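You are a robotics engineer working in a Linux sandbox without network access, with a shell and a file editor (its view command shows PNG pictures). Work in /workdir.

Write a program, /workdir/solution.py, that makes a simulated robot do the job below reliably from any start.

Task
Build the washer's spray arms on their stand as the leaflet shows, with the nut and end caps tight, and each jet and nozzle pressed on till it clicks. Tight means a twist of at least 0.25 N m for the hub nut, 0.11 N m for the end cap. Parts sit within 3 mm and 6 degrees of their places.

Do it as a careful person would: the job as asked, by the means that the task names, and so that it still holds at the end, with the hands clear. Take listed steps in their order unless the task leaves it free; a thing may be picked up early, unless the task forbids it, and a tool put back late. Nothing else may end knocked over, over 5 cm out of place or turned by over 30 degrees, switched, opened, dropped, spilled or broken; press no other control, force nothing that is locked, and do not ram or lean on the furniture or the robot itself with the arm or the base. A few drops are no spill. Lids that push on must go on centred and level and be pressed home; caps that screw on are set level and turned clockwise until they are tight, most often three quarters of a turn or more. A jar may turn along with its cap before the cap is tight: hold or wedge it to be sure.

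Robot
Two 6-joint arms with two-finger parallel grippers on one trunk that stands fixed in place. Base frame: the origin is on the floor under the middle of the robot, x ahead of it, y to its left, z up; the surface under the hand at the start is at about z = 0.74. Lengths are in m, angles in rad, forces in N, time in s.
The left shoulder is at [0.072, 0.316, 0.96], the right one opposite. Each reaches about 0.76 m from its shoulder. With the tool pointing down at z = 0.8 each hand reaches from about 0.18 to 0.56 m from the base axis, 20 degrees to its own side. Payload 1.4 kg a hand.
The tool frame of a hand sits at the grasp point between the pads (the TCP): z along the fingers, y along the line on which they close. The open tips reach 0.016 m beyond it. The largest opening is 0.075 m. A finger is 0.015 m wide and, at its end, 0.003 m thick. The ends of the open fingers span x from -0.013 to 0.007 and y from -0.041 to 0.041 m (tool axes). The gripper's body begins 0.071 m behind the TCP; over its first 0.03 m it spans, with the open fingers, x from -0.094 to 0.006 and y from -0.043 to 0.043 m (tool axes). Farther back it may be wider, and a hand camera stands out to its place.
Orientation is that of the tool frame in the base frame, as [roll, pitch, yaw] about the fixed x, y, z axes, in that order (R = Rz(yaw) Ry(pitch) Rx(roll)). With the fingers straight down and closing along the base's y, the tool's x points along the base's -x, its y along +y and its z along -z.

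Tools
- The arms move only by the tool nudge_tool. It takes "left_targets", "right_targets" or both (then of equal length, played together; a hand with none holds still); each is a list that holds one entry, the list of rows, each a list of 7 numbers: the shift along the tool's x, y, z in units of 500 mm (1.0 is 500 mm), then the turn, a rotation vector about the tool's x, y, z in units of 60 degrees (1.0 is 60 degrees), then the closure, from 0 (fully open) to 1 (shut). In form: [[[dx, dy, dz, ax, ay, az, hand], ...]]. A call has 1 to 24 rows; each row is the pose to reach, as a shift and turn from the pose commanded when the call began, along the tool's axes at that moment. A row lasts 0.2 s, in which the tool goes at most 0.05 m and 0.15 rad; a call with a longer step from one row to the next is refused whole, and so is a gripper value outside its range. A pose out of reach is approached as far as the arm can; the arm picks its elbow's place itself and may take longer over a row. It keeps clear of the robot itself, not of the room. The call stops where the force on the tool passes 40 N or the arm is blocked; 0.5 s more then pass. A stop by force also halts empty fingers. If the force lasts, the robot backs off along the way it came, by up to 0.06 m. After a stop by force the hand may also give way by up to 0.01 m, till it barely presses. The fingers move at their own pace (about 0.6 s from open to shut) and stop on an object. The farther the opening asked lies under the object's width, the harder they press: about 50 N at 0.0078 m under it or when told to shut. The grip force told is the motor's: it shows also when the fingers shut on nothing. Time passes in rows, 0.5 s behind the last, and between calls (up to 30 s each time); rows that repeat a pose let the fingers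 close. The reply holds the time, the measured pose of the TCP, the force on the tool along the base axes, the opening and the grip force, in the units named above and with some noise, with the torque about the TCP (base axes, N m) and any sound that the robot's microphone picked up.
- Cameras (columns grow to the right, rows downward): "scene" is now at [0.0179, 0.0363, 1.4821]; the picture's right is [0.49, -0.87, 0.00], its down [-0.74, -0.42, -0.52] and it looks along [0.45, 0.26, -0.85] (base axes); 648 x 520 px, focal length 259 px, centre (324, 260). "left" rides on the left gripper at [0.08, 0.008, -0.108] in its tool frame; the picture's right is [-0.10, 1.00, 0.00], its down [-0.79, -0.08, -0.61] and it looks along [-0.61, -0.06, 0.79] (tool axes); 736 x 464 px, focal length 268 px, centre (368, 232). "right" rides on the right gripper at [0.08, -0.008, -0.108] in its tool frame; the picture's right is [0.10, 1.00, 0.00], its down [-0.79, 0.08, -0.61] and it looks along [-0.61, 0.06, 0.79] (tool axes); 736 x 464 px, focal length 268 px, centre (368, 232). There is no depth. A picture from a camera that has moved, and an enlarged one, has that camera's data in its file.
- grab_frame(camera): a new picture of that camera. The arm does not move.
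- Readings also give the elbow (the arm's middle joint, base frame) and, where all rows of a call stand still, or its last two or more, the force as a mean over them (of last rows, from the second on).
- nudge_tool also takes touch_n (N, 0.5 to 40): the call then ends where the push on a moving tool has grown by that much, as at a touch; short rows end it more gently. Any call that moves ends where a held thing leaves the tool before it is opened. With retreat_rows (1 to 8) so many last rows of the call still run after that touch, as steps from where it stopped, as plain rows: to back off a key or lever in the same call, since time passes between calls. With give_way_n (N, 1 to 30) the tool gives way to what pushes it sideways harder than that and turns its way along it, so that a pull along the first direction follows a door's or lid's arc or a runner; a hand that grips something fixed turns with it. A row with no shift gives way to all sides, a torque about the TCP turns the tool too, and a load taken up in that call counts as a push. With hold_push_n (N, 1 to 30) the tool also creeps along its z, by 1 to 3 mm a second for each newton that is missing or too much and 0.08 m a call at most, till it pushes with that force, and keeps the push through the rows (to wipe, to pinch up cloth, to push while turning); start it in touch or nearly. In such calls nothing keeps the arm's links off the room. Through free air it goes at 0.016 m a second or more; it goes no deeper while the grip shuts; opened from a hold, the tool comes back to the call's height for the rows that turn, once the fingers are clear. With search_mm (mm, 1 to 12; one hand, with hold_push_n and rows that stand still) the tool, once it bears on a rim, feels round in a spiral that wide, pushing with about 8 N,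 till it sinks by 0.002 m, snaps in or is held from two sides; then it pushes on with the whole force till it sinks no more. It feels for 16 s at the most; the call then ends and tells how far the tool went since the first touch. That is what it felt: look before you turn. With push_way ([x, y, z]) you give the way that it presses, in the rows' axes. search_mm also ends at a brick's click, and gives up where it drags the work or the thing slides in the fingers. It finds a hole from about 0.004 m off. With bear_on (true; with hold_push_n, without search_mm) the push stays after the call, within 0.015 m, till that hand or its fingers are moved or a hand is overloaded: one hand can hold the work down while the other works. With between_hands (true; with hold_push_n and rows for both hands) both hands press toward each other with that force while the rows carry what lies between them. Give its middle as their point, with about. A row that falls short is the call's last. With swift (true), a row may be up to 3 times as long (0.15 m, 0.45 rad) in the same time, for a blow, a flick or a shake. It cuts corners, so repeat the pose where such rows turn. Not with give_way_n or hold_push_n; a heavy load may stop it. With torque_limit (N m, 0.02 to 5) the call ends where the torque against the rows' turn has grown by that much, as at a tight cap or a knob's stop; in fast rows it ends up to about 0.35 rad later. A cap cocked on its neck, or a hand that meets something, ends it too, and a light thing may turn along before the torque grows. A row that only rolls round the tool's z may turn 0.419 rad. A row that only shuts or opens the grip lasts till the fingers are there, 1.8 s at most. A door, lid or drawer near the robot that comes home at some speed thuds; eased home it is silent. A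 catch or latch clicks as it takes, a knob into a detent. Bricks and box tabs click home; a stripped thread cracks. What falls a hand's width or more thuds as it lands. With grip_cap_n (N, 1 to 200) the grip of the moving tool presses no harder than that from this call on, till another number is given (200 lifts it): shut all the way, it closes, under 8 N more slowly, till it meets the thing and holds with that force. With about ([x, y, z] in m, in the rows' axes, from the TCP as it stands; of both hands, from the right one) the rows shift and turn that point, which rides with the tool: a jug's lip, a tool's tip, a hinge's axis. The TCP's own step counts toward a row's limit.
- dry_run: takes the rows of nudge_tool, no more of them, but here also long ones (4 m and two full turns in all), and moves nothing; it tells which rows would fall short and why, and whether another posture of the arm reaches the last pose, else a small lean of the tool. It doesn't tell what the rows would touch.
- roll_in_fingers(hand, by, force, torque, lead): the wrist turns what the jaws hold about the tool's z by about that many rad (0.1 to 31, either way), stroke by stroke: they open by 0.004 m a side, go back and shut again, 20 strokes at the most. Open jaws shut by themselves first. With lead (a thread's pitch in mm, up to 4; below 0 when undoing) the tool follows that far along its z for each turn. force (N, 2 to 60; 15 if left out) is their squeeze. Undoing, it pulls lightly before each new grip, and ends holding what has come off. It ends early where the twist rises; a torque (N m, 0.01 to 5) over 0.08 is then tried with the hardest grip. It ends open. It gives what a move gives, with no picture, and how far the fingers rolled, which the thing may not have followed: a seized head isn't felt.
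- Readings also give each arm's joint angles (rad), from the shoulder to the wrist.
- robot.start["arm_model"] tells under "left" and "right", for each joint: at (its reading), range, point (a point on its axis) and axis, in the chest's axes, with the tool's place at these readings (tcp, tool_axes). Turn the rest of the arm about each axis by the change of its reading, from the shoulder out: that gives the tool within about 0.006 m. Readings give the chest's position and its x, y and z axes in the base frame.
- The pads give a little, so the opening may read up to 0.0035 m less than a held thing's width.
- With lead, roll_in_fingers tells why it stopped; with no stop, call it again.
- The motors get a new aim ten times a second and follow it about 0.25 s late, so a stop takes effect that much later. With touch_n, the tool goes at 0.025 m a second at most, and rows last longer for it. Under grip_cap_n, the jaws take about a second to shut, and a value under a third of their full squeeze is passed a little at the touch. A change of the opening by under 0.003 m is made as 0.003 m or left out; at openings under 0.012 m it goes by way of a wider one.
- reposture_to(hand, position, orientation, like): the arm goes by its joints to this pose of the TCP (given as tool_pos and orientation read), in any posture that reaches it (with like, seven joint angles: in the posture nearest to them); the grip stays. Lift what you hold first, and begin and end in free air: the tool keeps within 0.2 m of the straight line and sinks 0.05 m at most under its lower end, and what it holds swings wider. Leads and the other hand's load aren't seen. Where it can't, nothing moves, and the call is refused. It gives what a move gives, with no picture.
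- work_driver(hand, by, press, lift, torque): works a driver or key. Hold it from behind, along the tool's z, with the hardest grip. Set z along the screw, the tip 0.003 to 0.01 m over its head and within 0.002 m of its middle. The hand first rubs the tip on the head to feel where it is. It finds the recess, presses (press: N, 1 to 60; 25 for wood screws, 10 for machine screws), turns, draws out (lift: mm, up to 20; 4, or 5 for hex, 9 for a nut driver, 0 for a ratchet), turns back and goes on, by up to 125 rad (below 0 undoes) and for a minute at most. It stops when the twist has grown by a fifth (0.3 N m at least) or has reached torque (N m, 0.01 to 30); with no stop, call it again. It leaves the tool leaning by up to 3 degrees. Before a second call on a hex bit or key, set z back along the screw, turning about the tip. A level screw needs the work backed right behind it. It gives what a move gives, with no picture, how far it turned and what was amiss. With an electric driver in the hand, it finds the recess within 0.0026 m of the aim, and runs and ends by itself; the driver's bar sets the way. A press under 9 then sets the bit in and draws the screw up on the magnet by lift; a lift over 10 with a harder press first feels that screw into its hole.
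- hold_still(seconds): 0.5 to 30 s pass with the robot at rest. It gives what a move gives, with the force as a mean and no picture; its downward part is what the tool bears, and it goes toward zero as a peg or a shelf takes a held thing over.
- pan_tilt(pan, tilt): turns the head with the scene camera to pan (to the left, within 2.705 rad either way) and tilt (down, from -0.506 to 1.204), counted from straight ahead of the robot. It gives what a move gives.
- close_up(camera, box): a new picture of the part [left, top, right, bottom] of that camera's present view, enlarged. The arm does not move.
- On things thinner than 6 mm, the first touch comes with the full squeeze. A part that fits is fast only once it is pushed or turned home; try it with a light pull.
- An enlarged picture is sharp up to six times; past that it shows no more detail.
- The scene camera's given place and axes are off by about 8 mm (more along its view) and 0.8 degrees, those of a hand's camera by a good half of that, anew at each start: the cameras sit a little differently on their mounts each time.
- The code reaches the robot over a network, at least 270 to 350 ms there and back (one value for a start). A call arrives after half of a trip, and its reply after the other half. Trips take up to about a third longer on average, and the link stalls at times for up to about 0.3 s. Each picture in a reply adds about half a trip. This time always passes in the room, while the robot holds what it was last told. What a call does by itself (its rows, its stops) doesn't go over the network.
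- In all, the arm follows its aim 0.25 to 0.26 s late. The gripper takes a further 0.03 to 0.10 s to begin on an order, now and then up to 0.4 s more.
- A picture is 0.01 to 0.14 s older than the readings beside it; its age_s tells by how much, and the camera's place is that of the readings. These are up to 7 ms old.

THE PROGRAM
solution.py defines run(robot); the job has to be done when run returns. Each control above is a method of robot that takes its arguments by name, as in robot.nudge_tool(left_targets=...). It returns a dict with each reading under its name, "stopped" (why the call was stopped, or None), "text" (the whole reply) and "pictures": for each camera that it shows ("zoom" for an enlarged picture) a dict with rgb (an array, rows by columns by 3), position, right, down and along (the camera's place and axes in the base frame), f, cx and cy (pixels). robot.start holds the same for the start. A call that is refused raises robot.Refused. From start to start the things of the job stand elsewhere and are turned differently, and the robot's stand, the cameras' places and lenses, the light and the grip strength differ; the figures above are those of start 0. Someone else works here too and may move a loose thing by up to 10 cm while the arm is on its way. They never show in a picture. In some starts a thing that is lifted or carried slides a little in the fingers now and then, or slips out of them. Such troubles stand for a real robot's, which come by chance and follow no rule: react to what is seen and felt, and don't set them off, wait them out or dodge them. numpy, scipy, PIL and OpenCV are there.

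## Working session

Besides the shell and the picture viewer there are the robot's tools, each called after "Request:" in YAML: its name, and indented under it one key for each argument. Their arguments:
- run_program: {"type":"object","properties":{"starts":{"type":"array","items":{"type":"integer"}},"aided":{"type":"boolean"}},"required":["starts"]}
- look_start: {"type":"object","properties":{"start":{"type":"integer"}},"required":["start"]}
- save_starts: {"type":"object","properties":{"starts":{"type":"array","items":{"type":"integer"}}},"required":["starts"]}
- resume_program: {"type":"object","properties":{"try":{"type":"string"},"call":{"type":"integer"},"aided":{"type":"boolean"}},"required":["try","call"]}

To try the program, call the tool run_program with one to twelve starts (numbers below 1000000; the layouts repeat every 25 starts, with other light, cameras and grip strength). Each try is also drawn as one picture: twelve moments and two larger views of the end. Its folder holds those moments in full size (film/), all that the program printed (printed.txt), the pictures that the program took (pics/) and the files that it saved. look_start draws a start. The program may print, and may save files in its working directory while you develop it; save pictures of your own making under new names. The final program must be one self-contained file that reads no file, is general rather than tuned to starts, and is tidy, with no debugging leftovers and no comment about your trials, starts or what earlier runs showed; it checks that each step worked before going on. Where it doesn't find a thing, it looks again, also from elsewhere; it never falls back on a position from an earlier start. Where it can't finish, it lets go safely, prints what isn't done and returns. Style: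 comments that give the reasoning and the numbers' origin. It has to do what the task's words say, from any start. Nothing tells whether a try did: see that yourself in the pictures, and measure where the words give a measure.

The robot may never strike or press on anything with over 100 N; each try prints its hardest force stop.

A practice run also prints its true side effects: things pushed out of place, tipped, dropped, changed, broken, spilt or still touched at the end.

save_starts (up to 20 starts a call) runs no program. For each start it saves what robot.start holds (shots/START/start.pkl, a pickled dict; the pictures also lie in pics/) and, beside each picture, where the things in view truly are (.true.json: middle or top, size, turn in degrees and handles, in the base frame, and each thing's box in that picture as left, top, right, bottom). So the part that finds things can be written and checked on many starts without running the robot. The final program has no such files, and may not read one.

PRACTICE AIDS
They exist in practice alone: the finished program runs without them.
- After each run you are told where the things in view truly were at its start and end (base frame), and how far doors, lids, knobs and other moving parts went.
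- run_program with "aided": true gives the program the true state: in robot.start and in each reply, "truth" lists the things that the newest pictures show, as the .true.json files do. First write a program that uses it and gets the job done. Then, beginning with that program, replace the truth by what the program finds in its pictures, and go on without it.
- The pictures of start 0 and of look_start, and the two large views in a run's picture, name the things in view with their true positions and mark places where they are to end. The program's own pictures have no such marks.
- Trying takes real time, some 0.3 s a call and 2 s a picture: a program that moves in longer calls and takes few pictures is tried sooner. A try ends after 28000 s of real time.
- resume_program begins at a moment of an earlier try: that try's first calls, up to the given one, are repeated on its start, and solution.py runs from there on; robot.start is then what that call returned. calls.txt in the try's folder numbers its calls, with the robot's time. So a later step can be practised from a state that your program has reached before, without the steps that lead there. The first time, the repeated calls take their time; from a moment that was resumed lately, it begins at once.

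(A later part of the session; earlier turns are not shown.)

```bash
cd /workdir/src; cat d_arm.py e_plan.py
```

```text
from c_parts import *
# ---------------------------------------------------------------- the arms
# Link lengths and ranges are those of robot.start["arm_model"]. Angles are kept in one
# convention for both arms: yaw, shoulder, elbow, wrist pitch, wrist yaw, roll.

SIDES = {'left': 1, 'right': -1}
UPPER_ARM, FOREARM, KINK = 0.264, np.hypot(0.245, 0.06), np.arctan2(0.06, 0.245)
LOWEST = np.array([-2.583, -1.536, 0.035, -1.536, -1.536, -2.059])
HIGHEST = np.array([3.019, 2.059, 3.054, 1.536, 1.536, 2.059])


def shoulder(side):
    return np.array([0.06, 0.3 * side, 0.96])


def forward(side, q):
    """The tool's pose by the drawing, with a point on each joint's axis and these axes."""
    R, p, points, axes = np.eye(3), shoulder(side), [], []
    for link, axis, angle in (((0, 0, 0), 2, q[0]), ((0.02, 0, 0), 1, q[1]),
                              ((0, 0, UPPER_ARM), 1, q[2] - np.pi / 2), ((0.245, 0, 0.06), 1, q[3]),
                              ((0.074, 0, 0), 2, -q[4]), ((0, 0, 0), 0, q[5])):
        p = p + R @ link
        points.append(p)
        axes.append(R[:, axis])
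        R = R @ turn(axis, angle)
    axes[4] = -axes[4]
    return pose(R @ ry(np.pi / 2), p + R @ [0.1663, 0, -0.044]), np.array(points), np.array(axes)


def inverse(side, T):
    """Joint angles for a pose or a stack of poses; NaN where the arm is too short."""
    R = T[..., :3, :3]
    wrist = T[..., :3, 3] - 0.1663 * R[..., 2] - 0.044 * R[..., 0] - shoulder(side)
    yaw = heading_of(wrist)
    M = rz(-yaw) @ R @ ry(-np.pi / 2)
    swing, pitch = -np.arcsin(np.clip(M[..., 1, 0], -1, 1)), np.arctan2(-M[..., 2, 0], M[..., 0, 0])
    N = rz(swing) @ ry(-pitch) @ M
    r, z = norm(wrist[..., :2]) - 0.02 - 0.074 * np.cos(pitch), wrist[..., 2] + 0.074 * np.sin(pitch)
    cos = (r * r + z * z - UPPER_ARM ** 2 - FOREARM ** 2) / (2 * UPPER_ARM * FOREARM)
    bend = np.where(np.abs(cos) <= 1, np.arccos(np.clip(cos, -1, 1)), np.nan)
    lean = np.arctan2(r, z) - np.arctan2(FOREARM * np.sin(bend), UPPER_ARM + FOREARM * np.cos(bend))
    return np.stack([yaw, lean, bend + KINK, pitch - lean - bend - KINK + np.pi / 2, swing,
                     np.arctan2(N[..., 2, 1], N[..., 1, 1])], -1)


def leeway(side, q):
    """The angle left to the nearest stop. An elbow that is nearly straight has little reach left
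    for its angle, so there 40 mm of reach count as 1 rad."""
    u = q * [-side, 1, 1, 1, 1, 1]
    left = np.minimum(np.minimum(u - LOWEST, HIGHEST - u).min(-1), 1.6 * (q[..., 2] - KINK) ** 2)
    return np.nan_to_num(left, nan=-1.)


def jacobian(side, q, point):
    _, points, axes = forward(side, q)
    return np.vstack([np.cross(axes, point - points).T, axes.T])


def weight_torques(side, q):
    """Rough torques of the links' own weight; the joints sag and rub in proportion."""
    T, P, axes = forward(side, q)
    torque = np.zeros(6)
    for middle, kg, n in (((P[1] + P[2]) / 2, 1.5, 2), ((P[2] + P[3]) / 2, 1., 3), (P[4], 0.6, 4),
                          (apply(T, [-0.04, 0, -0.1]), 0.8, 6)):
        torque[:n] += np.sum(axes[:n] * np.cross(middle - P[:n], -9.81 * kg * UP), 1)
    return torque


def pointing(heading, tilt=0.):
    """The tool's axes with the fingers `tilt` out from straight down toward `heading`.
    They close across the heading, and the camera is on the side they come from."""
    return rz(heading) @ ry(-np.asarray(tilt)) @ np.diag([-1., 1, -1])


# A finger from its tip to its root: z, its span in x, its thickness (mm, tool axes).
FINGER = ((16, -7, 7, 3), (-20, -40, 7.5, 9), (-62, -100, 8, 22))
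TIP = np.array([0, 0, 0.016])
OPEN = 0.075


def finger_shapes(width, margin=1.5):
    return [Solid(np.array([[x, side * (width / MM / 2 + y), z + margin] for z, back, front, thick in FINGER
                            for x in (back - margin, front + margin) for y in (-margin / 3, thick + margin)]) * MM)
            for side in (1, -1)]


class Arm:
    """One arm. `q` holds the motors' readings, `T` the tool's true pose as calibrated."""

    # What parts the readings from the truth, and the spread expected of each: joint offsets,
    # the camera's mount, the arm's mount, sag per N m, and backlash.
    OFFSET, MOUNT, BASE, SAG, BACKLASH = (slice(6 * i, 6 * i + 6) for i in range(5))
    SPREAD = np.r_[[.035] * 6, .005, .004, .006, [.006] * 3, [.01] * 3, .012, .012, 1e-4,
                   1e-5, .001, .001, [.005] * 3, [.001] * 6]
    USUAL = np.r_[np.zeros(24), np.array([.14, 0, 0, .08, .15, .1]) * DEG]
    # A moving joint trails its command by about this much, because of its friction, and
    # comes to rest at random within about SCATTER of that.
    TRAIL = np.array([.45, .7, 1.05, 1.35, .95, .7]) * DEG
    TRAIL_PER_NM = np.array([0, .09, 0, 0, 0, 0]) * DEG
    STIFFNESS = np.array([80, 80, 80, 20, 10, 10])      # N m a rad, from force and lag under load
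    SCATTER = np.array([.12, .35, .3, .4, .2, .2]) * DEG

    def __init__(self, robot, hand):
        self.robot, self.hand, self.side = robot, hand, SIDES[hand]
        self.errors, self.sightings = self.USUAL.copy(), []
        self.friction = np.array([[1, 1.12, 1.15, 1, 1, 1], [1, 0.87, 0.82, 1, 1, 1]])     # backward, forward
        self.q, self.play = inverse(self.side, self.reading(robot.start)), np.zeros(6)
        self.mount = inv(self.reading(robot.start)) @ camera_pose(robot.start['pictures'][hand])
        self.whole = robot.start['pictures'][hand]
        self.closure, self.held, self.parked, self.other, self.clicks = 0., None, False, None, 0
        self.twisted = False        # whether the last stop came from a torque limit
        self.take(robot.start)
        self.restate()

    def reading(self, reply):
        R = Rotation.from_euler('xyz', reply[self.hand + '_orientation']).as_matrix()
        return pose(R, reply[self.hand + '_tool_pos'])

    def note_pose(self, T):
        q = inverse(self.side, T)
        if not np.isnan(q).any():
            # Each gear lies on the side of its backlash that it was last driven to.
            self.q, self.play = q, np.clip(self.play + (q - self.q) / (0.15 * DEG), -1, 1)

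    def take(self, reply):
        self.reply, self.width = reply, reply[self.hand + '_grip_width']
        self.clicks += 'snap' in reply['text'] or 'click' in reply['text']
        self.note_pose(self.reading(reply))
        return reply

    def call(self, name, **arguments):
        return self.take(getattr(self.robot, name)(**arguments))

    # -- readings and truth

    def twist(self, q, play):
        e = self.errors
        return e[self.OFFSET] + e[self.SAG] * weight_torques(self.side, q) - e[self.BACKLASH] * play

    @property
    def base(self):
        centre = pose(p=shoulder(self.side))
        return moved(centre, self.errors[self.BASE]) @ inv(centre)

    @property
    def lens(self):
        return moved(self.mount, self.errors[self.MOUNT])

    def true_pose(self, q, play):
        return self.base @ forward(self.side, q + self.twist(q, play))[0]

    @property
    def T(self):
        return self.true_pose(self.q, self.play)

    def levers(self, point):
        """The Jacobian at a point that is given in the tool's axes."""
        q = self.q + self.twist(self.q, self.play)
        return jacobian(self.side, q, apply(forward(self.side, q)[0], point))

    def roughly(self, T):
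        """Motor angles for a stack of true poses, leaving out sag and backlash."""
        return inverse(self.side, inv(self.base) @ T) - self.errors[self.OFFSET]

    def angles(self, T):
        q = self.roughly(T)
        if leeway(self.side, q) < 0.02:
            raise Trouble('out of reach')
        play = np.clip(self.play + (q - self.q) / (0.3 * DEG), -1, 1)
        return q + self.errors[self.OFFSET] - self.twist(q, play)

    # -- moving

    def restate(self, q=None):
        """Rows count from the last command, which no reply tells; this sets it anew."""
        self.aim = self.q if q is None else q
        self.command = forward(self.side, self.aim)[0]
        self.call('reposture_to', hand=self.hand, position=self.command[:3, 3].tolist(),
                  orientation=Rotation.from_matrix(self.command[:3, :3]).as_euler('xyz').tolist(),
                  like=list(self.reply[self.hand + '_joint angles']))

    def relax(self):
        """Takes back a command that lies beyond what the hand touches."""
        here = forward(self.side, self.q)[0]
        self.rows(steps(self.command, here, 0.015, 0.1) + [here])

    def rows(self, poses, **options):
        """Plays commanded poses. Gives whether they all ran."""
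        for i in range(0, len(poses), 24):
            offsets = [diff(inv(self.command) @ P, np.eye(4)) for P in poses[i:i + 24]]
            table = [[*(d[:3] / 0.5).tolist(), *(d[3:] / (60 * DEG)).tolist(), self.closure] for d in offsets]
            reply = self.call('nudge_tool', **{self.hand + '_targets': [table]}, **options)
            self.command = poses[i:i + 24][-1]
            self.aim = inverse(self.side, self.command)
            if reply['stopped'] or 'out of reach' in reply['text']:
                self.twisted = 'torque' in (reply['stopped'] or '')
                self.restate()
                return False
        return True

    def trail(self, q, way):
        friction = np.where(way > 0, self.friction[1], self.friction[0])
        return friction * (self.TRAIL + self.TRAIL_PER_NM * np.abs(weight_torques(self.side, q)))

    def droop(self, q):
        """How much the joints give under the held part's weight."""
        if self.held is None or not self.held.kind.kg:
            return 0
        return jacobian(self.side, q, forward(self.side, q)[0][:3, 3])[2] * 9.81 * self.held.kind.kg / self.STIFFNESS

    def follow(self, path, rest=2, **stop):
        """Leads the motors through these angles. Each command runs ahead of a moving joint by
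        as much as friction holds it back; on a short way, by as much as it does already. A joint
        that is to stand still is slackened, or it would slip while the others move."""
        start, lag = self.q, self.aim - self.q - self.droop(self.q)
        lead = np.clip(lag, -0.35 * self.trail(start, -1), 0.35 * self.trail(start, 1))
        at, reversed_at, poses = start, start, [self.command]
        for q in path:
            moves, way = np.abs(q - at) > 0.12 * DEG, np.sign(q - at)
            trail = self.trail(q, way)
            taut = (np.abs(q - start) < 3.5 * DEG) & (way * lag > 0.7 * trail)
            reversed_at = np.where(moves & (way * lead < 0), at, reversed_at)
            lead, at = np.where(moves, np.where(taut, lag, way * trail), lead), np.where(moves, q, at)
            aim = at + lead + self.droop(q)
            aim[2] = max(aim[2], KINK + 2 * DEG)
            poses += steps(poses[-1], forward(self.side, aim)[0], 0.049, 0.147)
        if not self.rows(poses[1:] + poses[-1:] * rest, **stop):
            if stop and self.twisted:
                return False
            raise Trouble('the %s arm was stopped on its way' % self.hand)
        TRAILS.append((self.side, start, at, lead, self.q, len(poses), path[-3:], self.held and self.held.kind.name))  #DBG
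        # Friction differs from arm to arm; each long move tells a little more of it.
        felt = np.clip(np.sign(lead) * (at + lead - self.q) / self.trail(at, lead), 0.5, 1.5)
        self.friction *= np.where((np.abs(at - reversed_at) > 3 * DEG) & [lead < 0, lead > 0], felt, 1) ** 0.08
        return True

    def strain(self, goal):
        """A short move under load: the command stays as far ahead as the load has made it."""
        command = forward(self.side, self.angles(goal) + self.aim - self.q)[0]
        if not self.rows(steps(self.command, command, 0.012, 0.06) + [command]):
            raise Trouble('the %s arm was stopped under its load' % self.hand)

    def sweep(self, start, end):
        """Angles evenly from start to end, as far apart as one row can go."""
        for n in itertools.count(1):
            path = np.linspace(start, end, n + 1)
            P = np.array([forward(self.side, q)[0] for q in path])
            E = inv(P[:-1]) @ P[1:]
            if norm(E[:, :3, 3]).max() < 0.046 and norm(rotvec(E[:, :3, :3])).max() < 0.138:
                return list(path[1:])

    def line(self, *goals, step=0.015, rest=2):
        """Straight from pose to pose."""
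        poses = [self.T]
        for goal in goals:
            poses += steps(poses[-1], goal, step, 5 * step)
        self.follow([self.angles(P) for P in poses[1:]], rest)

    def dip(self, goal, point, tries=2):
        """Takes a point of the tool to its height in `goal` by the shoulder alone: however that
        joint sticks and slips, the point keeps to one arc. Gives how much too high it ends."""
        for again in range(tries):
            high = (apply(self.T, point) - apply(goal, point))[2]
            if (high if again else abs(high)) < 1.2 * MM:
                break
            change = np.eye(6)[1] * high / -self.levers(point)[2, 1]
            self.follow(self.q + change * np.linspace(0, 1, 2 + int(abs(high) / 0.003))[1:, None])
            say('      dip', round(high / MM, 1), '->', mmdeg(apply(self.T, point) - apply(goal, point)), self.reply[self.hand + '_force'])  #DBG
        return (apply(self.T, point) - apply(goal, point))[2]

    def settle(self, goal, point, within, free_spin=False, tries=4):
        """Brings a point of the tool on to the arc along which `dip` takes it to its place in
        `goal`. A joint that starts to move jumps and stops a little at random, so only the
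        fewest and finest that will do are used. A lean of 1 degree counts like 0.35 mm; a round
        part may spin almost freely."""
        weight = np.r_[1, 1, 0, np.array([0.35, 0.35, 0.15 if free_spin else 0.6]) * MM / DEG]
        for left in range(tries, -1, -1):
            T, J = self.T, self.levers(point)
            along_arc = weight[:, None] * (np.eye(6) - np.outer(J[:, 1] / J[2, 1], np.eye(6)[2]))
            miss = along_arc @ np.r_[apply(goal, point) - apply(T, point), diff(goal, T)[3:] * (1, 1, not free_spin)]
            J, best, change = along_arc @ J, 0.8 * norm(miss) ** 2, None
            for used in map(np.array, itertools.product((False, True), repeat=6)):
                if used.any() and not used[1]:
                    d = np.zeros(6)
                    d[used] = np.linalg.lstsq(J[:, used], miss, rcond=0.01)[0]
                    d = np.sign(d) * np.maximum(np.abs(d), 1.1 * self.SCATTER)
                    cost = norm(J @ d - miss) ** 2 + np.sum((J * (self.SCATTER + 0.05 * np.abs(d)))[:, used] ** 2)
                    if cost < best:
                        best, change = cost, d
            if norm(miss) < within or change is None or not left:
                say('      settled', mmdeg(miss / np.where(weight, weight, 1)), 'high', mmdeg(apply(T, point) - apply(goal, point))[2])  #DBG
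                return
            slack = self.errors[self.BACKLASH] * (np.sign(change) - self.play) * (change != 0)
            self.follow([self.q + change + slack])
            say('      settle', mmdeg(miss / np.where(weight, weight, 1)), (change / DEG).round(2))  #DBG

    def poise(self, goal, point, within, free_spin=False, least=0.001):
        """Settles at least so high over the goal, and near enough to dip."""
        high = lambda: (apply(self.T, point) - apply(goal, point))[2]
        for _ in range(2):
            if not least + 0.001 < high() < 0.012:
                self.dip(shift(goal, 0.006 * UP), point, 1)
            self.settle(goal, point, within, free_spin)
            if least < high() < 0.016:
                break

    def bear(self, newtons, point):
        """Presses straight down at this point. The joints are springs, so each is commanded ahead
        by its share of the force's torque, and by its friction."""
        torque = -newtons * self.levers(point)[2]
        ahead = torque / self.STIFFNESS
        rub = np.sign(ahead) * np.minimum(2 * np.abs(ahead), self.trail(self.q, ahead))
        command = forward(self.side, self.q + ahead + rub)[0]
        return self.rows(steps(self.command, command, 0.008, 0.05) + [command] * 2)

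    def jaws(self, width, **options):
        self.closure = float(np.clip(1 - width / OPEN, 0, 1))
        self.rows([self.command], **options)

    # -- seeing

    def look(self, X=None, span=None, hiders=()):
        """A picture, enlarged so that it is `span` high at the point X."""
        box = None
        if X is not None:
            c = apply(inv(self.T @ self.lens), X)
            f, centre = self.whole['f'], (self.whole['cx'], self.whole['cy'])
            box = zoom_box(self.whole, c[:2] / c[2] * f + centre, span / c[2] * f)
        picture = snapshot(self.robot, self.hand, box)
        self.note_pose(camera_pose(picture) @ inv(self.mount))
        return View.of(picture, self.T @ self.lens, [(finger_shapes(self.width), self.T), *hiders])


def zoom_box(whole, middle, height):
    """A box of the whole picture's proportions; enlarging past six times brings nothing."""
    size = np.array(np.shape(whole['rgb'])[1::-1])
    half = size / 2 * np.clip(height / size[1], 1 / 5.8, 1)
    middle = np.clip(middle, half, size - half)
    return [int(round(b)) for b in (*(middle - half), *(middle + half))]


def snapshot(robot, camera, box=None):
    if box is None:
        return robot.grab_frame(camera=camera)['pictures'][camera]
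    return robot.close_up(camera=camera, box=box)['pictures']['zoom']

from d_arm import *
# ---------------------------------------------------------------- room for the hand

CELL, CORNER, CELLS = 0.002, np.array([-0.3, -1.0]), (700, 1100)
FRONT = 0.165       # of the robot's own body, which overhangs the table up to z = 0.885
TRUNK = ([block(-35, 0, 200, 470, 145)], pose(p=TABLE * UP))


def cells(X):
    return (np.asarray(X)[..., :2] - CORNER) / CELL


class Relief:
    """The height of everything on the table, as a map. All of it stands on the table, so a
    hand that is clear somewhere can also get there from straight above."""

    MARGINS = (0.002, 0.006, 0.012, 0.024)

    def __init__(self, fixed, things):
        self.heights = fixed.copy()
        for shape, T in things:
            for piece in shape:
                if isinstance(piece, Solid):
                    X = apply(T, piece.points)
                    corners = cv2.convexHull(np.rint(cells(X)[:, ::-1]).astype(np.int32))
                    u, v, w, h = cv2.boundingRect(corners)
                    window = self.heights[max(v, 0):v + h, max(u, 0):u + w]
                    layer = cv2.fillConvexPoly(np.zeros_like(window), corners - [max(u, 0), max(v, 0)],
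                                               float(X[:, 2].max())) if window.size else 0
                    np.maximum(window, layer, out=window)
        self.widened = {None: self.heights}

    def height(self, X, margin=None):
        """The highest thing within MARGINS[margin] of each point."""
        if margin not in self.widened:
            size = 2 * round(self.MARGINS[margin] / CELL) + 1
            self.widened[margin] = cv2.dilate(self.heights, cv2.getStructuringElement(cv2.MORPH_ELLIPSE, (size, size)))
        i, j = np.moveaxis(np.clip(np.rint(cells(X)).astype(int), 0, np.array(CELLS) - 1), -1, 0)
        return self.widened[margin][i, j]

    def gap(self, X, margin):
        """The least height of each row of points over it."""
        return (X[..., 2] - self.height(X, margin)).min(-1)


def finger_points(shut, wide):
    """Points on the fingers' edges while they go from wide to shut: near the tips, and above."""
    points = []
    for z in (16, 11, 5, -2, -10, -20, -31, -42, -52, -62):
        back, front, thick = (np.interp(-z, [-f[0] for f in FINGER], [f[k] for f in FINGER]) for k in (1, 2, 3))
        points += [(x, side * y, z) for x in (back, front) + ((0,) if z == 16 else ()) for side in (1, -1)
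                   for y in (shut / MM / 2 + 2, wide / MM / 2 + thick)]
    points = np.array(points) * MM
    return points[points[:, 2] > 0], points[points[:, 2] < 0]


# The palm, the camera on its bar, and the wrist motors, in the tool's axes.
BODY = np.array([(x, y, -68) for x in (-95, -70, -45, -22, 0) for y in (-42, -21, 0, 21, 42)]
                + [(x, y, z) for x, z in ((101, -127), (83, -107), (73, -125)) for y in (-22, 0, 22)]
                + [(x, 0, -120) for x in (15, 35, 55)]
                + [(-44 + 62 * np.cos(a), 62 * np.sin(a), z) for z in (-160, -200)
                   for a in np.arange(12) * np.pi / 6]) * MM


def forearm_points(side, q):
    """Points along the underside of the arm, from the elbow to the wrist."""
    lean, slope = q[..., 1, None], (q[..., 1] + q[..., 2] - KINK)[..., None]
    along = np.linspace(0, FOREARM, 8)
    r = 0.02 + UPPER_ARM * np.sin(lean) + along * np.sin(slope)
    z = UPPER_ARM * np.cos(lean) + along * np.cos(slope) - 0.06
    return np.stack([r * np.cos(q[..., :1]), r * np.sin(q[..., :1]), z], -1) + shoulder(side)


def cramped(side, q, hand):
    """Whether points of the hand come within 0.085 m of the axis of the arm's own pedestal or
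    upper arm (the robot refuses from about 0.065 m on), or hand or forearm near the other arm."""
    X = (hand - shoulder(side)) @ rz(q[..., 0])
    pedestal = norm(X[..., :2]) ** 2 + np.maximum(X[..., 2], 0) ** 2
    X = (X - [0.02, 0, 0]) @ ry(q[..., 1])
    upper_arm = norm(X[..., :2]) ** 2 + (X[..., 2] - np.clip(X[..., 2], 0, UPPER_ARM)) ** 2
    other = np.concatenate([hand, forearm_points(side, q)], -2) - shoulder(-side)
    return (np.minimum(pedestal, upper_arm).min(-1) < 0.085 ** 2) | (norm(other[..., :2]).min(-1) < 0.16)


def effort(arm, T, relief, shut, wide, upright=True):
    """How awkward each of these poses is for the arm: infinite if out of reach or blocked,
    else growing as the joints near their stops or the hand nears something."""
    q = arm.roughly(T)
    room = leeway(arm.side, q)
    cost = np.full(len(T), np.inf)
    k = room > 0.1
    T, q, room = T[k], q[k], room[k]
    tips, fingers = (apply(T, points) for points in finger_points(shut, wide))
    body = np.concatenate([apply(T, BODY), forearm_points(arm.side, q)], 1)
    # The tips may brush what the part stands on; the rest has to stay above everything.
    blocked = (relief.gap(tips, 0) < -2.2 * MM) | (relief.gap(fingers, 0) < 2 * MM) | (relief.gap(body, 2) < 2 * MM)
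    blocked |= cramped(arm.side, q, body[:, :len(BODY)])
    near = (1.0 * (relief.gap(tips, 1) < -2.2 * MM) + 1.0 * (relief.gap(fingers, 1) < 4 * MM)
            + 0.3 * (relief.gap(fingers, 2) < 4 * MM) + 0.7 * (relief.gap(body, 3) < 10 * MM))
    cost[k] = np.where(blocked, np.inf, 0.2 / room + near + 3 * upright * T[:, 2, 1] ** 2)
    return cost


def in_sight(relief, eyes, X):
    """Whether nothing stands between each eye and the point X."""
    rays = unit(eyes - X)[:, None] * np.arange(0.03, 0.13, 0.004)[:, None]
    return relief.gap(X + rays, 1) > 0


def raised(arm, T, by):
    """The pose that much higher, drawn in toward the shoulder as far as the reach demands."""
    inward = unit((shoulder(arm.side) - T[:3, 3]) * [1, 1, 0])
    options = shift(T, by * (UP + np.linspace(0, 1, 11)[:, None] * inward))
    room = leeway(arm.side, arm.roughly(options))
    enough = room >= min(0.15, leeway(arm.side, arm.roughly(T)), room.max()) - 1e-9
    return options[np.argmax(enough)]


def within_reach(arm, T, give):
    """A pose at the very end of the reach, drawn in by at most `give` if it is beyond."""
    options = shift(T, np.arange(0, give, MM)[:, None] * unit((shoulder(arm.side) - T[:3, 3]) * [1, 1, 0]))
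    inside = leeway(arm.side, arm.roughly(options)) > 0.06
    if not inside.any():
        raise OutOfReach('the place is beyond the reach of the %s arm' % arm.hand)
    return options[np.argmax(inside)]


def travel(arm, goal, relief, rest=2):
    """Up, across by the joints, and down; as low as is safe, so that a part that slips out
    does not fall far."""
    hand = np.vstack(finger_points(arm.width, arm.width) + (BODY,))
    load = np.zeros((0, 3)) if arm.held is None else apply(arm.held.grip, arm.held.kind.skin)
    start, base, twist = arm.T, arm.base, arm.twist(arm.q, 0)
    lifts = (0, 0.02, 0.04, 0.07, 0.1, 0.14, 0.19)
    for up, down in sorted(itertools.product(lifts, lifts), key=sum):
        a, b = raised(arm, start, up), raised(arm, goal, down)
        ends = arm.roughly(np.array([a, b]))
        if leeway(arm.side, ends).min() < 0.02:
            continue
        way = np.linspace(*ends, 4 + int(np.abs(ends[1] - ends[0]).max() / 0.03))
        T = base @ np.array([forward(arm.side, q + twist)[0] for q in way])
        points = np.concatenate([apply(T, np.vstack([hand, load])), forearm_points(arm.side, way)], 1)
        if relief.gap(points, 3).min() > 0.012 and not cramped(arm.side, way, apply(T, BODY))[2:-2].any():
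            rise = [arm.angles(P) for P in steps(start, a, 0.03, 0.1)] if up else [arm.q]
            sink = [arm.angles(P) for P in [b] + (steps(b, goal, 0.025, 0.1) if down else [])]
            # The arm runs a quarter second late, so it waits a row at each corner.
            corner = lambda q, lift: [q] * (2 if lift else 1)
            path = rise + corner(rise[-1], up) + arm.sweep(rise[-1], sink[0]) + corner(sink[0], down) + sink[1:]
            return arm.follow(path, rest)
    raise Trouble('no free way for the %s arm' % arm.hand)


# ---------------------------------------------------------------- grips

TILTS = np.arange(-180, 180, 5) * DEG


def grip_pose(kind, tilt):
    """The tool in the part's frame, `tilt` off its axis. The pads are to cover as much of that
    axis as they can while the corners of the tips, 7 mm to each side, keep off whatever the
    part may stand or lie on."""
    sin, cos = np.sin(tilt), np.cos(tilt)
    height = kind.bite + 7 * MM * abs(sin)
    height = kind.height / 2 if abs(cos) < 0.2 else height if cos > 0 else kind.height - height
    deep = np.sign(sin) * min(6.5 * MM * abs(sin) ** 1.5, kind.radius - 1.5 * MM - 7 * MM * abs(cos))
    R = pointing(0, tilt)
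    return pose(R, [deep, 0, height] - R @ TIP)


def opening(kind, roomy):
    return min(kind.width + (0.018 if roomy else 0.009), OPEN)


def spin_level(T):
    """A round part turned about its axis so that its y is level."""
    z = T[:3, 2]
    y = unit(np.cross(UP, z)) if norm(z[:2]) > 1e-3 else np.array([0., 1, 0])
    return pose(np.c_[np.cross(y, z), y, z], T[:3, 3])


def stances(arm, kind, T, relief, extra=None):
    """For each tilt of the grip: the least effort of holding the part where it is at T, the
    tool's pose for it, and whether the fingers may open wide there."""
    turns = np.arange(0, 360, 15) * DEG if kind.round else np.array([0, np.pi])
    grips = np.array([grip_pose(kind, tilt) for tilt in TILTS])
    P = (spin_level(T) if kind.round else T) @ pose(rz(turns))[None] @ grips[:, None]
    cost = np.full((2,) + P.shape[:2], np.inf)
    k = (P[..., 2, 2] < -np.cos(66 * DEG)) & (np.abs(P[..., 2, 1]) < (0.5 if kind.round else 0.8))
    k &= (np.abs(TILTS) <= kind.most_tilt + 1e-6)[:, None]
    if k.any():
        more = 0 if extra is None else extra(arm, P[k])
        for roomy in (0, 1):
            cost[roomy][k] = effort(arm, P[k], relief, kind.width, opening(kind, roomy)) + more + 0.6 * (1 - roomy)
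    spin, rows = cost.min(0).argmin(1), np.arange(len(TILTS))
    return cost.min(0)[rows, spin], P[rows, spin], cost[:, rows, spin].argmin(0)


def viewpoints(arm, X, relief, distance=0.2):
    """Poses from which the hand's camera sees X past the fingertips, the best first."""
    toward = heading_of(X - shoulder(arm.side))
    heading, tilt, far = (a.ravel() for a in np.meshgrid(np.arange(-90, 91, 15) * DEG, np.arange(-15, 50, 10) * DEG,
                                                         distance * np.array([1, 1.2, 1.5, 2])))
    R = pointing(toward + heading, tilt)
    sight = R @ arm.lens[:3, :3] @ unit(np.array([0, -0.36, 1]))
    T = pose(R, X - sight * far[:, None] - R @ arm.lens[:3, 3])
    cost = effort(arm, T, relief, OPEN, OPEN) + 3 * far / distance + 3 * sight[:, 2] + 0.2 * np.abs(heading)
    cost += 3 * np.maximum(0, 0.35 - angle_between(sight, -UP))      # a slant shows which end is up
    low = relief.gap(apply(T, np.vstack(finger_points(OPEN, OPEN) + (BODY,))), 3) < 0.025
    cost[low | ~in_sight(relief, apply(T, [arm.lens[:3, 3]])[:, 0], X)] = np.inf
    return [T[i] for i in np.argsort(cost) if np.isfinite(cost[i])]
```

```bash
cd /workdir/src; cat f_cal.py g_find.py h_bench.py
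```

```text
from e_plan import *
# ---------------------------------------------------------------- calibration

def sight_stand(view, T, reach, swing):
    """The stand's pose in this view, if it is within `reach` and the angle `swing` of T, and the
    weight matrix of that pose; None if it is not seen well."""
    plate, grain = STAND.shape[:1], 2 * MM if reach > 0.02 else MM
    search = Search(view.patch(T[:3, 3], 0.14 + reach, grain), BLUE)
    turns = np.arange(-(swing // (3 * DEG)), swing / (3 * DEG)) * 3 * DEG
    tries = [search.best(plate, moved(T, np.r_[view.T[:3, 2] * d, UP * a]), reach)
             for a in turns for d in ((-0.02, 0, 0.02) if reach > 0.04 else (0,))]
    T0 = T  #DBG
    T = expected = max(tries, key=lambda t: t[0])[1]
    prior = stiffness(np.eye(3), 0.02, 0.06)
    T = refine([view], plate, T, expected, prior, grain * np.array([6, 4, 2.5, 1.5]), BLUE)[0]
    T, share, H = refine([view], STAND.shape, T, expected, prior, [0.003, 0.002, 0.0015], count=400)
    say('   stand', mmdeg(diff(T, T0)), round(share, 2))  #DBG
    return (T, H) if share > 0.65 else None


def fit_errors(arm):
    """The arm's errors under which all its sightings of the stand agree."""
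    for tolerance in (1e4, 100, 30, 30):
        H = np.diag(arm.SPREAD ** -2.)
        pull = H @ (arm.USUAL - arm.errors)
        for q, play, stand, relative, W in arm.sightings:
            tool = arm.true_pose(q, play)
            camera, at = tool @ arm.lens, stand[:3, 3]
            rigid = lambda R, centre: np.block([[R, np.cross(R.T, at - centre).T], [0 * R, R]])
            Jq = jacobian(arm.side, q + arm.twist(q, play), apply(inv(arm.base), at))
            J = W @ np.c_[Jq, rigid(tool[:3, :3], camera[:3, 3]), rigid(np.eye(3), shoulder(arm.side)),
                          Jq * weight_torques(arm.side, q), -Jq * play]
            miss = W @ diff(stand, camera @ relative)
            w = 1 / (1 + miss @ miss / tolerance)
            H += w * J.T @ J
            pull += w * J.T @ miss
        arm.errors += np.linalg.solve(H, pull)


def calibration_postures(arm, X, relief, count):
    """Postures as unlike each other as can be, from which the camera has X clear of the fingers."""
    n = 20000
    draw = np.random.default_rng(0).uniform
    toward, reach = heading_of(X - shoulder(arm.side)) + draw(-0.9, 0.9, n), draw(0.2, 0.62, n)
    place = shoulder(arm.side) + np.c_[reach * np.cos(toward), reach * np.sin(toward), draw(-0.04, 0.04, n)]
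    T = pose(pointing(toward + draw(-0.5, 0.5, n), draw(-20, 50, n) * DEG) @ rz(draw(-100, 100, n) * DEG), place)
    c = (inv(T @ arm.lens) @ np.r_[X, 1])[:, :3]
    near = max(0.42, norm(X - shoulder(arm.side)) - 0.2)
    T = T[(c[:, 2] > 0.15) & (norm(c) < near) & (np.abs(c[:, 0] / c[:, 2]) < 0.7) & (np.abs(c[:, 1] / c[:, 2] + 0.42) < 0.16)]
    q = arm.roughly(T)
    high = relief.gap(apply(T, np.vstack(finger_points(OPEN, OPEN) + (BODY,))), 3) > 0.04
    q = q[high & (leeway(arm.side, q) > 0.25) & ~cramped(arm.side, np.nan_to_num(q), apply(T, BODY))]
    if len(q) < count:
        raise Trouble('the %s hand cannot get a view of the stand' % arm.hand)
    chosen = [q[norm(q - q.mean(0)).argmin()]]
    while len(chosen) < count:
        chosen.append(q[norm(q[:, None] - chosen).min(1).argmax()])
    tour = [chosen.pop(0)]
    while chosen:
        tour.append(chosen.pop(int(norm(np.array(chosen) - tour[-1]).argmin())))
    return tour


def calibrate(arm, stand, relief):
    """The readings are some degrees off. Pictures of the stand from unlike postures tell how."""
    for q in calibration_postures(arm, stand[:3, 3], relief, 10):
        travel(arm, arm.true_pose(q, 0), relief, rest=3)
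        view = arm.look(stand[:3, 3] + 0.03 * UP, 0.45 if len(arm.sightings) < 3 else 0.26)
        seen = sight_stand(view, stand, *((0.07, 10 * DEG) if len(arm.sightings) < 5 else (0.02, DEG)))
        if seen:
            # Beyond the picture's own error, a posture repeats to about 0.4 mm and 0.1 degrees.
            spread = np.linalg.inv(seen[1]) + np.diag([0.4 * MM] * 3 + [0.1 * DEG] * 3) ** 2
            arm.sightings.append((arm.q, arm.play, stand, inv(view.T) @ seen[0], np.linalg.inv(np.linalg.cholesky(spread))))
            fit_errors(arm)
    say('calibrated', arm.hand, (arm.errors[:6] / DEG).round(1), mmdeg(arm.errors[6:12]), mmdeg(arm.errors[12:18]), (arm.errors[18:] / DEG).round(2))  #DBG
    if len(arm.sightings) < 5:
        raise Trouble('the %s hand did not find the stand' % arm.hand)

from f_cal import *
# ---------------------------------------------------------------- parts seen from close by

class Part:
    """A part at the pose T; `grip` is its pose in the tool while held, `seat` where it was mounted.
    It is `perched` if it stays on top of its seat and has to be taken off again."""

    def __init__(self, kind, T):
        self.kind, self.T, self.grip, self.seat, self.perched = kind, T, None, None, False

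    @property
    def middle(self):
        return middle(self.kind, self.T)


def middle(kind, T):
    return apply(T, [0, 0, kind.height / 2])


def flat(z):
    """A level ground. Grounds are functions that give the height under each point."""
    return lambda X: z


def resting(kind, R, X, ground):
    """The pose with the axes R that has its middle over X and lies on the ground. The ground is
    taken a little inside the part's rim, lest a wall beside it count."""
    T = pose(R, X - R[:, 2] * kind.height / 2)
    P = apply(T, kind.feet)
    return shift(T, (ground(X + (0.7 if kind.round else 1) * (P - X)) - P[:, 2]).max() * UP)


def attitudes(kind, R):
    """The ways that a part may have come to rest: on an end, on its side, or leaning on an edge."""
    if not kind.round:
        return [rz(heading_of(R[:, 0]) + yaw * DEG) @ rx(roll * DEG) for yaw in (-4, -2, 0, 2, 4) for roll in range(-44, 45, 22)]
    leans = ((0, 1), (22, 8), (65, 8), (90, 24), (115, 8), (158, 8), (180, 1))
    leans = leans[:2 if kind.height < 0.01 else 4] if kind.reversible else leans
    return [rz(2 * np.pi * k / n) @ ry(lean * DEG) for lean, n in leans for k in range(n)]


def leaning(T):
    """How far a part is from lying square on an end or on its side."""
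    return abs((angle_between(T[:3, 2], UP) + np.pi / 4) % (np.pi / 2) - np.pi / 4)


def lowest(kind, T):
    return apply(T, kind.points)[:, 2].min()


def squared(kind, T, ground):
    """Takes the picture's error out of the pose of a part that lies square."""
    if leaning(T) > (6 if kind.round else 2) * DEG:
        return shift(T, max(0, TABLE - lowest(kind, T)) * UP)
    lean = angle_between(T[:3, 2], UP)
    back = rotm(unit(np.cross(UP, T[:3, 2])) * (np.round(lean / (np.pi / 2)) * np.pi / 2 - lean))
    square = resting(kind, back @ T[:3, :3], middle(kind, T), ground)
    return square if abs(square[2, 3] - T[2, 3]) < 0.007 else T


def locate(view, kind, X, ground, reach, turns):
    """The rating and the pose of a part that rests within `reach` of X, turned in one of these ways."""
    grain = max(np.clip(kind.radius / 28, 0.35 * MM, MM), 0.6 * (X - view.eye) @ view.T[:3, 2] / view.f)
    search = Search(view.patch(X, kind.radius + kind.height / 2 + reach, grain), kind.tint, least=0.5 if kind.round else 0.25)
    view = view.behind(search.patch.hiders)

    def grounded(T):
        for _ in range(2):
            centre = middle(kind, T)
            height = middle(kind, resting(kind, T[:3, :3], centre, ground))[2]
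            T = shift(T, view.on_level(view.project(centre), height) - centre)
        return T

    def polished(T):
        # The readings leave the height of the ground uncertain by 3 mm.
        prior = stiffness(np.eye(3), [0.02, 0.02, 0.003], 0.15 if len(turns) > 1 else 0.03)
        T = refine([view], kind.shape, T, T, prior, grain * np.array([5, 3, 2, 1.2]), kind.tint, kind.edge_count)[0]
        return search.map(kind.shape, T, 0, kind.edge_count)[0, 0], T

    # Most parts lie square, so a leaning pose has to fit a little better to be believed.
    worth = lambda fit: fit[0] - 0.05 * (kind.round and leaning(fit[1]) > 8 * DEG)
    tries = sorted((search.best(kind.shape, resting(kind, R, X, ground), reach) for R in turns), key=worth)
    found = [polished(grounded(T)) for _, T in tries[-5:]]
    T = max(found, key=worth)[1]
    if len(turns) > 1:
        # The ways tried lie far apart, so the best one is varied once more.
        nudges = [rotm(9 * DEG * T[:3, :3] @ rz(a)[0]) for a in np.arange(6) * np.pi / 3] if kind.round else [
            rotm(a * DEG * T[:3, 0]) for a in (-10, 10)]
        found += [polished(pose(R, middle(kind, T)) @ shift(T, -middle(kind, T))) for R in nudges]
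    say('      locate', kind.name, [(round(float(f[0]), 2), round(angle_between(f[1][:3, 2], UP) / DEG)) for f in found])  #DBG
    return max(found, key=worth)
from g_find import *
# ---------------------------------------------------------------- the bench as a whole

STUD_TOP = 0.123


class Seat:
    """Where a part belongs: at (x, z) on the stand or on an arm, going on over a tip at `entry`.
    It stays `catch` too high until it is screwed or pressed."""

    def __init__(self, kind, on, x, z, entry, catch=0., yaw=0):
        self.kind, self.on, self.part = kind, on, None
        self.T, self.depth, self.catch = pose(rz(yaw * DEG), np.array([x, 0, z]) * MM), (entry - z) * MM, catch * MM
        self.turned = 0.        # how far its part has been screwed on
        # The part has to pass the stud's top on its way, and hovers so that the camera sees both.
        self.tall = STUD_TOP - z * MM if on is None else self.depth
        self.hover = self.tall + (0.018 if self.tall > self.depth + MM else 0.03)


def leaflet():
    """The seats in the leaflet's order."""
    column = [Seat(RING, None, 0, 40, 101), Seat(WASH_ARM, None, 0, 49, 101), Seat(SPACER, None, 0, 69, 101),
              Seat(RINSE_ARM, None, 0, 88, 101, yaw=90), Seat(WASHER, None, 0, 102, 123), Seat(NUT, None, 0, 105.5, 123, 10)]
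    return (column + [Seat(CAP, column[1], x, 20, 30, 6) for x in NECK_X]
            + [Seat(JET, column[1], x, 20, 28, 5.3) for x in JET_X]
            + [Seat(NOZZLE, column[3], x, 14, 22, 5.3) for x in NOZZLE_X])


def level(T):
    return pose(rz(heading_of(T[:3, 0])), [*T[:2, 3], TABLE])


class Bench:
    """What is known of the table: the stand, the boards and their frame, the parts and their seats."""

    def __init__(self, stand, frame, boards):
        self.stand, self.frame, self.boards = Part(STAND, stand), frame, boards
        self.parts, self.seats = [], leaflet()
        self.reserved, self.letdowns = [], []       # room to keep free; parts that were not where they seemed
        self.fixtures = [TRUNK, (LEAFLET, frame)]
        self.fixed = Relief(np.full(CELLS, TABLE, np.float32), self.fixtures).heights

    def on_table(self, X, border):
        """The table reaches 0.66 m to each side of the boards' middle, and over 0.4 m along them."""
        return np.all(np.abs(apply(inv(self.frame), X)[..., :2]) < np.array([0.42, 0.66]) - border, -1)

    def loose(self, kind=None):
        return [p for p in self.parts if p.seat is None and p.grip is None and kind in (None, p.kind)]

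    def missing(self):
        """The kinds of the parts whose place is not known."""
        kinds = [seat.kind for seat in self.seats]
        for part in self.parts:
            kinds.remove(part.kind)
        return kinds

    def place_of(self, seat, stand=None):
        """A seat's pose in the base frame; for None, the stand's."""
        if seat is None:
            return self.stand.T if stand is None else stand
        return self.place_of(seat.on, stand) @ seat.T

    def note(self, seat, T):
        """Notes where a mounted arm was seen, which has some play on the post, or else the stand."""
        if seat is None:
            self.stand.T = level(T)
        else:
            self.stand.T = level(pose(self.stand.T[:3, :3], T[:3, 3]))
            seat.T = pose(rz(heading_of(T[:3, 0]) - heading_of(self.stand.T[:3, 0])), seat.T[:3, 3])

    def assembly(self, *but, around=None):
        """The stand and what is on it; `around` gives a seat and the pose in which its carrier was seen."""
        stand = self.stand.T if around is None else around[1] @ inv(self.place_of(around[0].on, np.eye(4)))
        mounted = [(s.kind.shape, self.place_of(s, stand)) for s in self.seats if s.part and s.part not in but]
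        return mounted + ([] if self.stand in but else [(STAND.shape, stand)])

    def relief(self, *but, more=()):
        boards = [(BOARD + rests + pegs, T) for rests, pegs, T in zip(RESTS, PEGS, self.boards)]
        parts = [(p.kind.shape, p.T) for p in self.loose() if p not in but]
        return Relief(self.fixed, boards + self.assembly(*but) + parts + list(more))

    def ground(self, kind):
        """What a part of this kind may lie on. Only the arms and the washer have rests."""
        rested = kind is WASHER or not kind.round
        things = [(BOARD + rests * rested, T) for rests, T in zip(RESTS, self.boards)] + [(STAND.shape[:1], self.stand.T)]
        relief = Relief(np.full(CELLS, TABLE, np.float32), things)
        return lambda X: relief.height(X, None if kind.round else 1)


# ---------------------------------------------------------------- planning a part's way

MOVE = 3.       # each pick and put costs as much as this much awkwardness


def free_spots(bench, part, count, apart):
    """Places on the bare table that leave the hand room. Two in three are easy to reach for one
    hand, the others for both."""
    relief = bench.relief(part, more=bench.reserved)
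    x, y = (a.ravel() for a in np.meshgrid(np.arange(0.06, 0.62, 0.02), np.arange(-0.8, 0.9, 0.02)))
    X = np.c_[x, y, np.full(len(x), TABLE)]
    around = lambda r: relief.height(X[:, None] + circle(r / MM, 0, n=12), 3).max(1) - TABLE
    reach = np.array([norm((X - shoulder(side))[:, :2]) for side in SIDES.values()])
    cost = 20 * around(0.05) + 8 * around(0.1) + 2 * norm(X - part.middle)
    cost[(np.maximum(around(0), around(min(part.kind.radius, 0.03))) > MM) | ~bench.on_table(X, 0.1)] = np.inf
    spots = []
    while len(spots) < count and np.isfinite(cost.min()):
        needed = reach.max(0) if len(spots) % 3 == 2 else reach.min(0)
        spots.append(X[np.argmin(cost + ((needed - 0.36) / 0.1) ** 2)])
        cost[norm(X - spots[-1]) < apart] = np.inf
    return spots


def places_for(bench, part, turns):
    """Poses in which the part could be laid on the table, turned in one of these ways."""
    kind, relief = part.kind, bench.relief(part, more=bench.reserved)
    spots = free_spots(bench, part, *((6, 0.09) if kind.round else (45, 0.05)))
    poses = [resting(kind, R, X, flat(TABLE)) for X in spots for R in turns]
    return [T for T in poses if relief.height(apply(T, kind.skin), 2).max() < TABLE + MM
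            and bench.on_table(apply(T, kind.skin), 0.02).all()]


def lay_downs(bench, part):
    """Poses in which the part could be laid down on its way."""
    turns = [np.eye(3)]
    if not part.kind.round:
        turns = [rz(a) for a in np.arange(8) * np.pi / 8]
    elif part.T[2, 2] < 0.7:
        turns += [rx(np.pi)] + [rz(a) @ ry(np.pi / 2) for a in np.arange(8) * np.pi / 4]
    return places_for(bench, part, turns)


def mounting_stances(arm, bench, seat, relief, whim):
    """As `stances`, for a part on its seat. The hand camera has to see the seat past the part."""
    T = bench.place_of(seat)
    tip = T[:3, 3] + seat.depth * UP

    def extra(arm, P):
        # The seat may turn out to be 10 mm farther off than it seems now.
        high = shift(P, seat.hover * UP + 0.01 * unit((T[:3, 3] - shoulder(arm.side)) * [1, 1, 0]))
        eyes = apply(high, [arm.lens[:3, 3]])[:, 0]
        cost = 4. * ~in_sight(relief, eyes, tip) + (whim(arm, P) if whim else 0)
        return np.where(leeway(arm.side, arm.roughly(high)) > 0.08, cost, np.inf)

    cost, P, roomy = stances(arm, seat.kind, T, relief, extra)
    cost += ((TILTS - 5 * DEG) / (20 * DEG)) ** 2
    allowed = (TILTS > -16 * DEG) & (TILTS < 41 * DEG)
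    return np.where(allowed, cost, np.inf), P, roomy


def next_move(arms, bench, part, seat, whim=None):
    """The first leg of the cheapest way of the part to its seat, or, without one, to any free
    spot. Gives the arm, its stance for the pick and the put, and the pose to lay the part down
    in (None for the seat itself), or None if there is no way. `whim` adds to the cost of each
    pose, to vary a second try."""
    kind, relief = part.kind, bench.relief(part)
    picks = [stances(arm, kind, part.T, relief, whim) for arm in arms]

    def best(picks, puts, slants):
        """A part may be let go slanting by a few steps of tilt; it falls on its face then."""
        options = []
        for arm, pick, put in zip(arms, picks, puts):
            for slant in slants:
                total = pick[0] + np.roll(put[0], -slant) + 0.3 * slant ** 2 + MOVE
                i = total.argmin()
                j = (i + slant) % len(TILTS)
                options.append((total[i], arm, (pick[1][i], pick[2][i]), (put[1][j], put[2][j])))
        return min(options, key=lambda option: option[0])

    mounts = seat and [mounting_stances(arm, bench, seat, relief, whim) for arm in arms]
    options = [best(picks, mounts, (0,)) + (None,)] if seat else []
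    if (not options or options[0][0] > 2 * MOVE + 3) and any(np.isfinite(pick[0]).any() for pick in picks):
        poses = lay_downs(bench, part)
        stops = [[stances(arm, kind, T, relief) for arm in arms] for T in poses]
        slants = range(-3, 4) if kind.round else range(-2, 3)
        rest = np.array([best(stop, mounts, (0,))[0] if seat else MOVE * (1 - T[2, 2]) for stop, T in zip(stops, poses)])
        if seat and len(poses) and part.T[2, 2] < 0.7:
            table = np.array([[stance[0] for stance in stop] for stop in stops])
            eased = np.min([np.roll(table, -s, 2) + 0.3 * s ** 2 for s in slants], 0)
            legs = (table[:, None] + eased[None]).min((2, 3)) + MOVE
            for _ in range(3):
                rest = np.minimum(rest, (legs + rest).min(1))
        for stop, T, left in zip(stops, poses, rest):
            leg = best(picks, stop, slants)
            options.append((leg[0] + left,) + leg[1:] + (T,))
    choice = min(options, key=lambda option: option[0], default=(np.inf,))
    if not np.isfinite(choice[0]):
        return None
    say('   plan', kind.name, round(choice[0], 1), choice[1].hand, 'tilts', [round(angle_between(s[0][:3, 2], -UP) / DEG) for s in choice[2:4]], 'roomy', choice[2][1], choice[3][1], 'to', None if choice[4] is None else (choice[4][:3, 3], choice[4][:3, 2]))  #DBG
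    return choice[1:]


def shoulder_distance(X):
    return np.min([norm((X - shoulder(side))[..., :2]) for side in SIDES.values()], 0)


def handy(bench):
    """Whether a hand can point straight down at the nut and at each cap."""
    return all(shoulder_distance(bench.place_of(s)[:3, 3]) < 0.44 for s in bench.seats if s.kind in (NUT, CAP))


def plan_stand(arms, bench):
    """The nut and the caps need a hand that points straight down, which it does only within
    0.44 m of its shoulder. Gives the arm, its grip on the post, and the stand's poses on the
    way to a place where all seats are that near."""
    start, plate = bench.stand.T, oblong(100, 70, 0, 15)
    plate = np.vstack([plate, (plate + np.roll(plate, 1, 0)) / 2])
    x, y, yaw = (a.ravel() for a in np.meshgrid(np.arange(0.24, 0.5, 0.01), np.arange(-0.2, 0.21, 0.02) + start[1, 3],
                                                np.arange(-40, 41, 5) * DEG))
    goals = pose(rz(yaw) @ start[:3, :3], np.c_[x, y, np.full(len(x), TABLE)])
    # The fingers can turn the stand only while it slides, by about 3 rad a metre.
    length = norm(goals[:, :3, 3] - start[:3, 3])
    cost = np.where(np.abs(yaw) < 3 * length, 2 * yaw ** 2 + 2 * length, np.inf)
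    for seat in bench.seats[5:]:
        X = bench.place_of(seat, goals)[:, :3, 3]
        cost += ((shoulder_distance(X) - 0.3) / (0.14 if seat.kind in (NUT, CAP) else 0.2)) ** 6
        cost += (np.maximum(0, FRONT + 0.09 - X[:, 0]) / 0.03) ** 2
    ways = pose(rz(yaw[:, None] * SHARES) @ start[:3, :3],
                start[:3, 3] + (goals[:, None, :3, 3] - start[:3, 3]) * SHARES[:, None])
    relief = bench.relief(*bench.loose(), bench.stand)
    cost[relief.height(apply(ways[:, 2:], plate), 2).max((1, 2)) > TABLE + MM] = np.inf
    for part in bench.loose():
        cost += (1. if part.kind.round else 4.) * in_the_way(part, ways)
    for way in ways[np.argsort(cost)[:min(200, np.isfinite(cost).sum())]]:
        options = []
        for arm, quarter, tilt in itertools.product(arms, range(4), np.arange(0, 50, 5) * DEG):
            grip = pose(rz(quarter * np.pi / 2)) @ grip_pose(STAND, tilt)
            options.append((effort(arm, way @ grip, relief, 0.018, 0.05).max() + tilt + quarter % 2, arm, grip))
        total, arm, grip = min(options, key=lambda option: option[0])
        if total < 5:
            return arm, grip, way
    raise Trouble('found no place for the stand within reach')


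SHARES = np.linspace(0, 1, 9)


def in_the_way(part, ways):
    """Whether a part lies in the plate's path, or where the arms will hang over it."""
    X = apply(part.T, part.kind.skin if not part.kind.round else [[0, 0, 0]])
    size = part.kind.width / 2 if part.kind.round else 0
    local = np.abs(apply(inv(ways), X))[..., :2] - size
    within = lambda local, a, b: np.all(local < (a, b), -1).any(-1)
    return within(local, 0.125, 0.095).any(-1) | within(local[..., -1, :, :], 0.2, 0.06) | within(local[..., -1, :, :], 0.05, 0.165)
```

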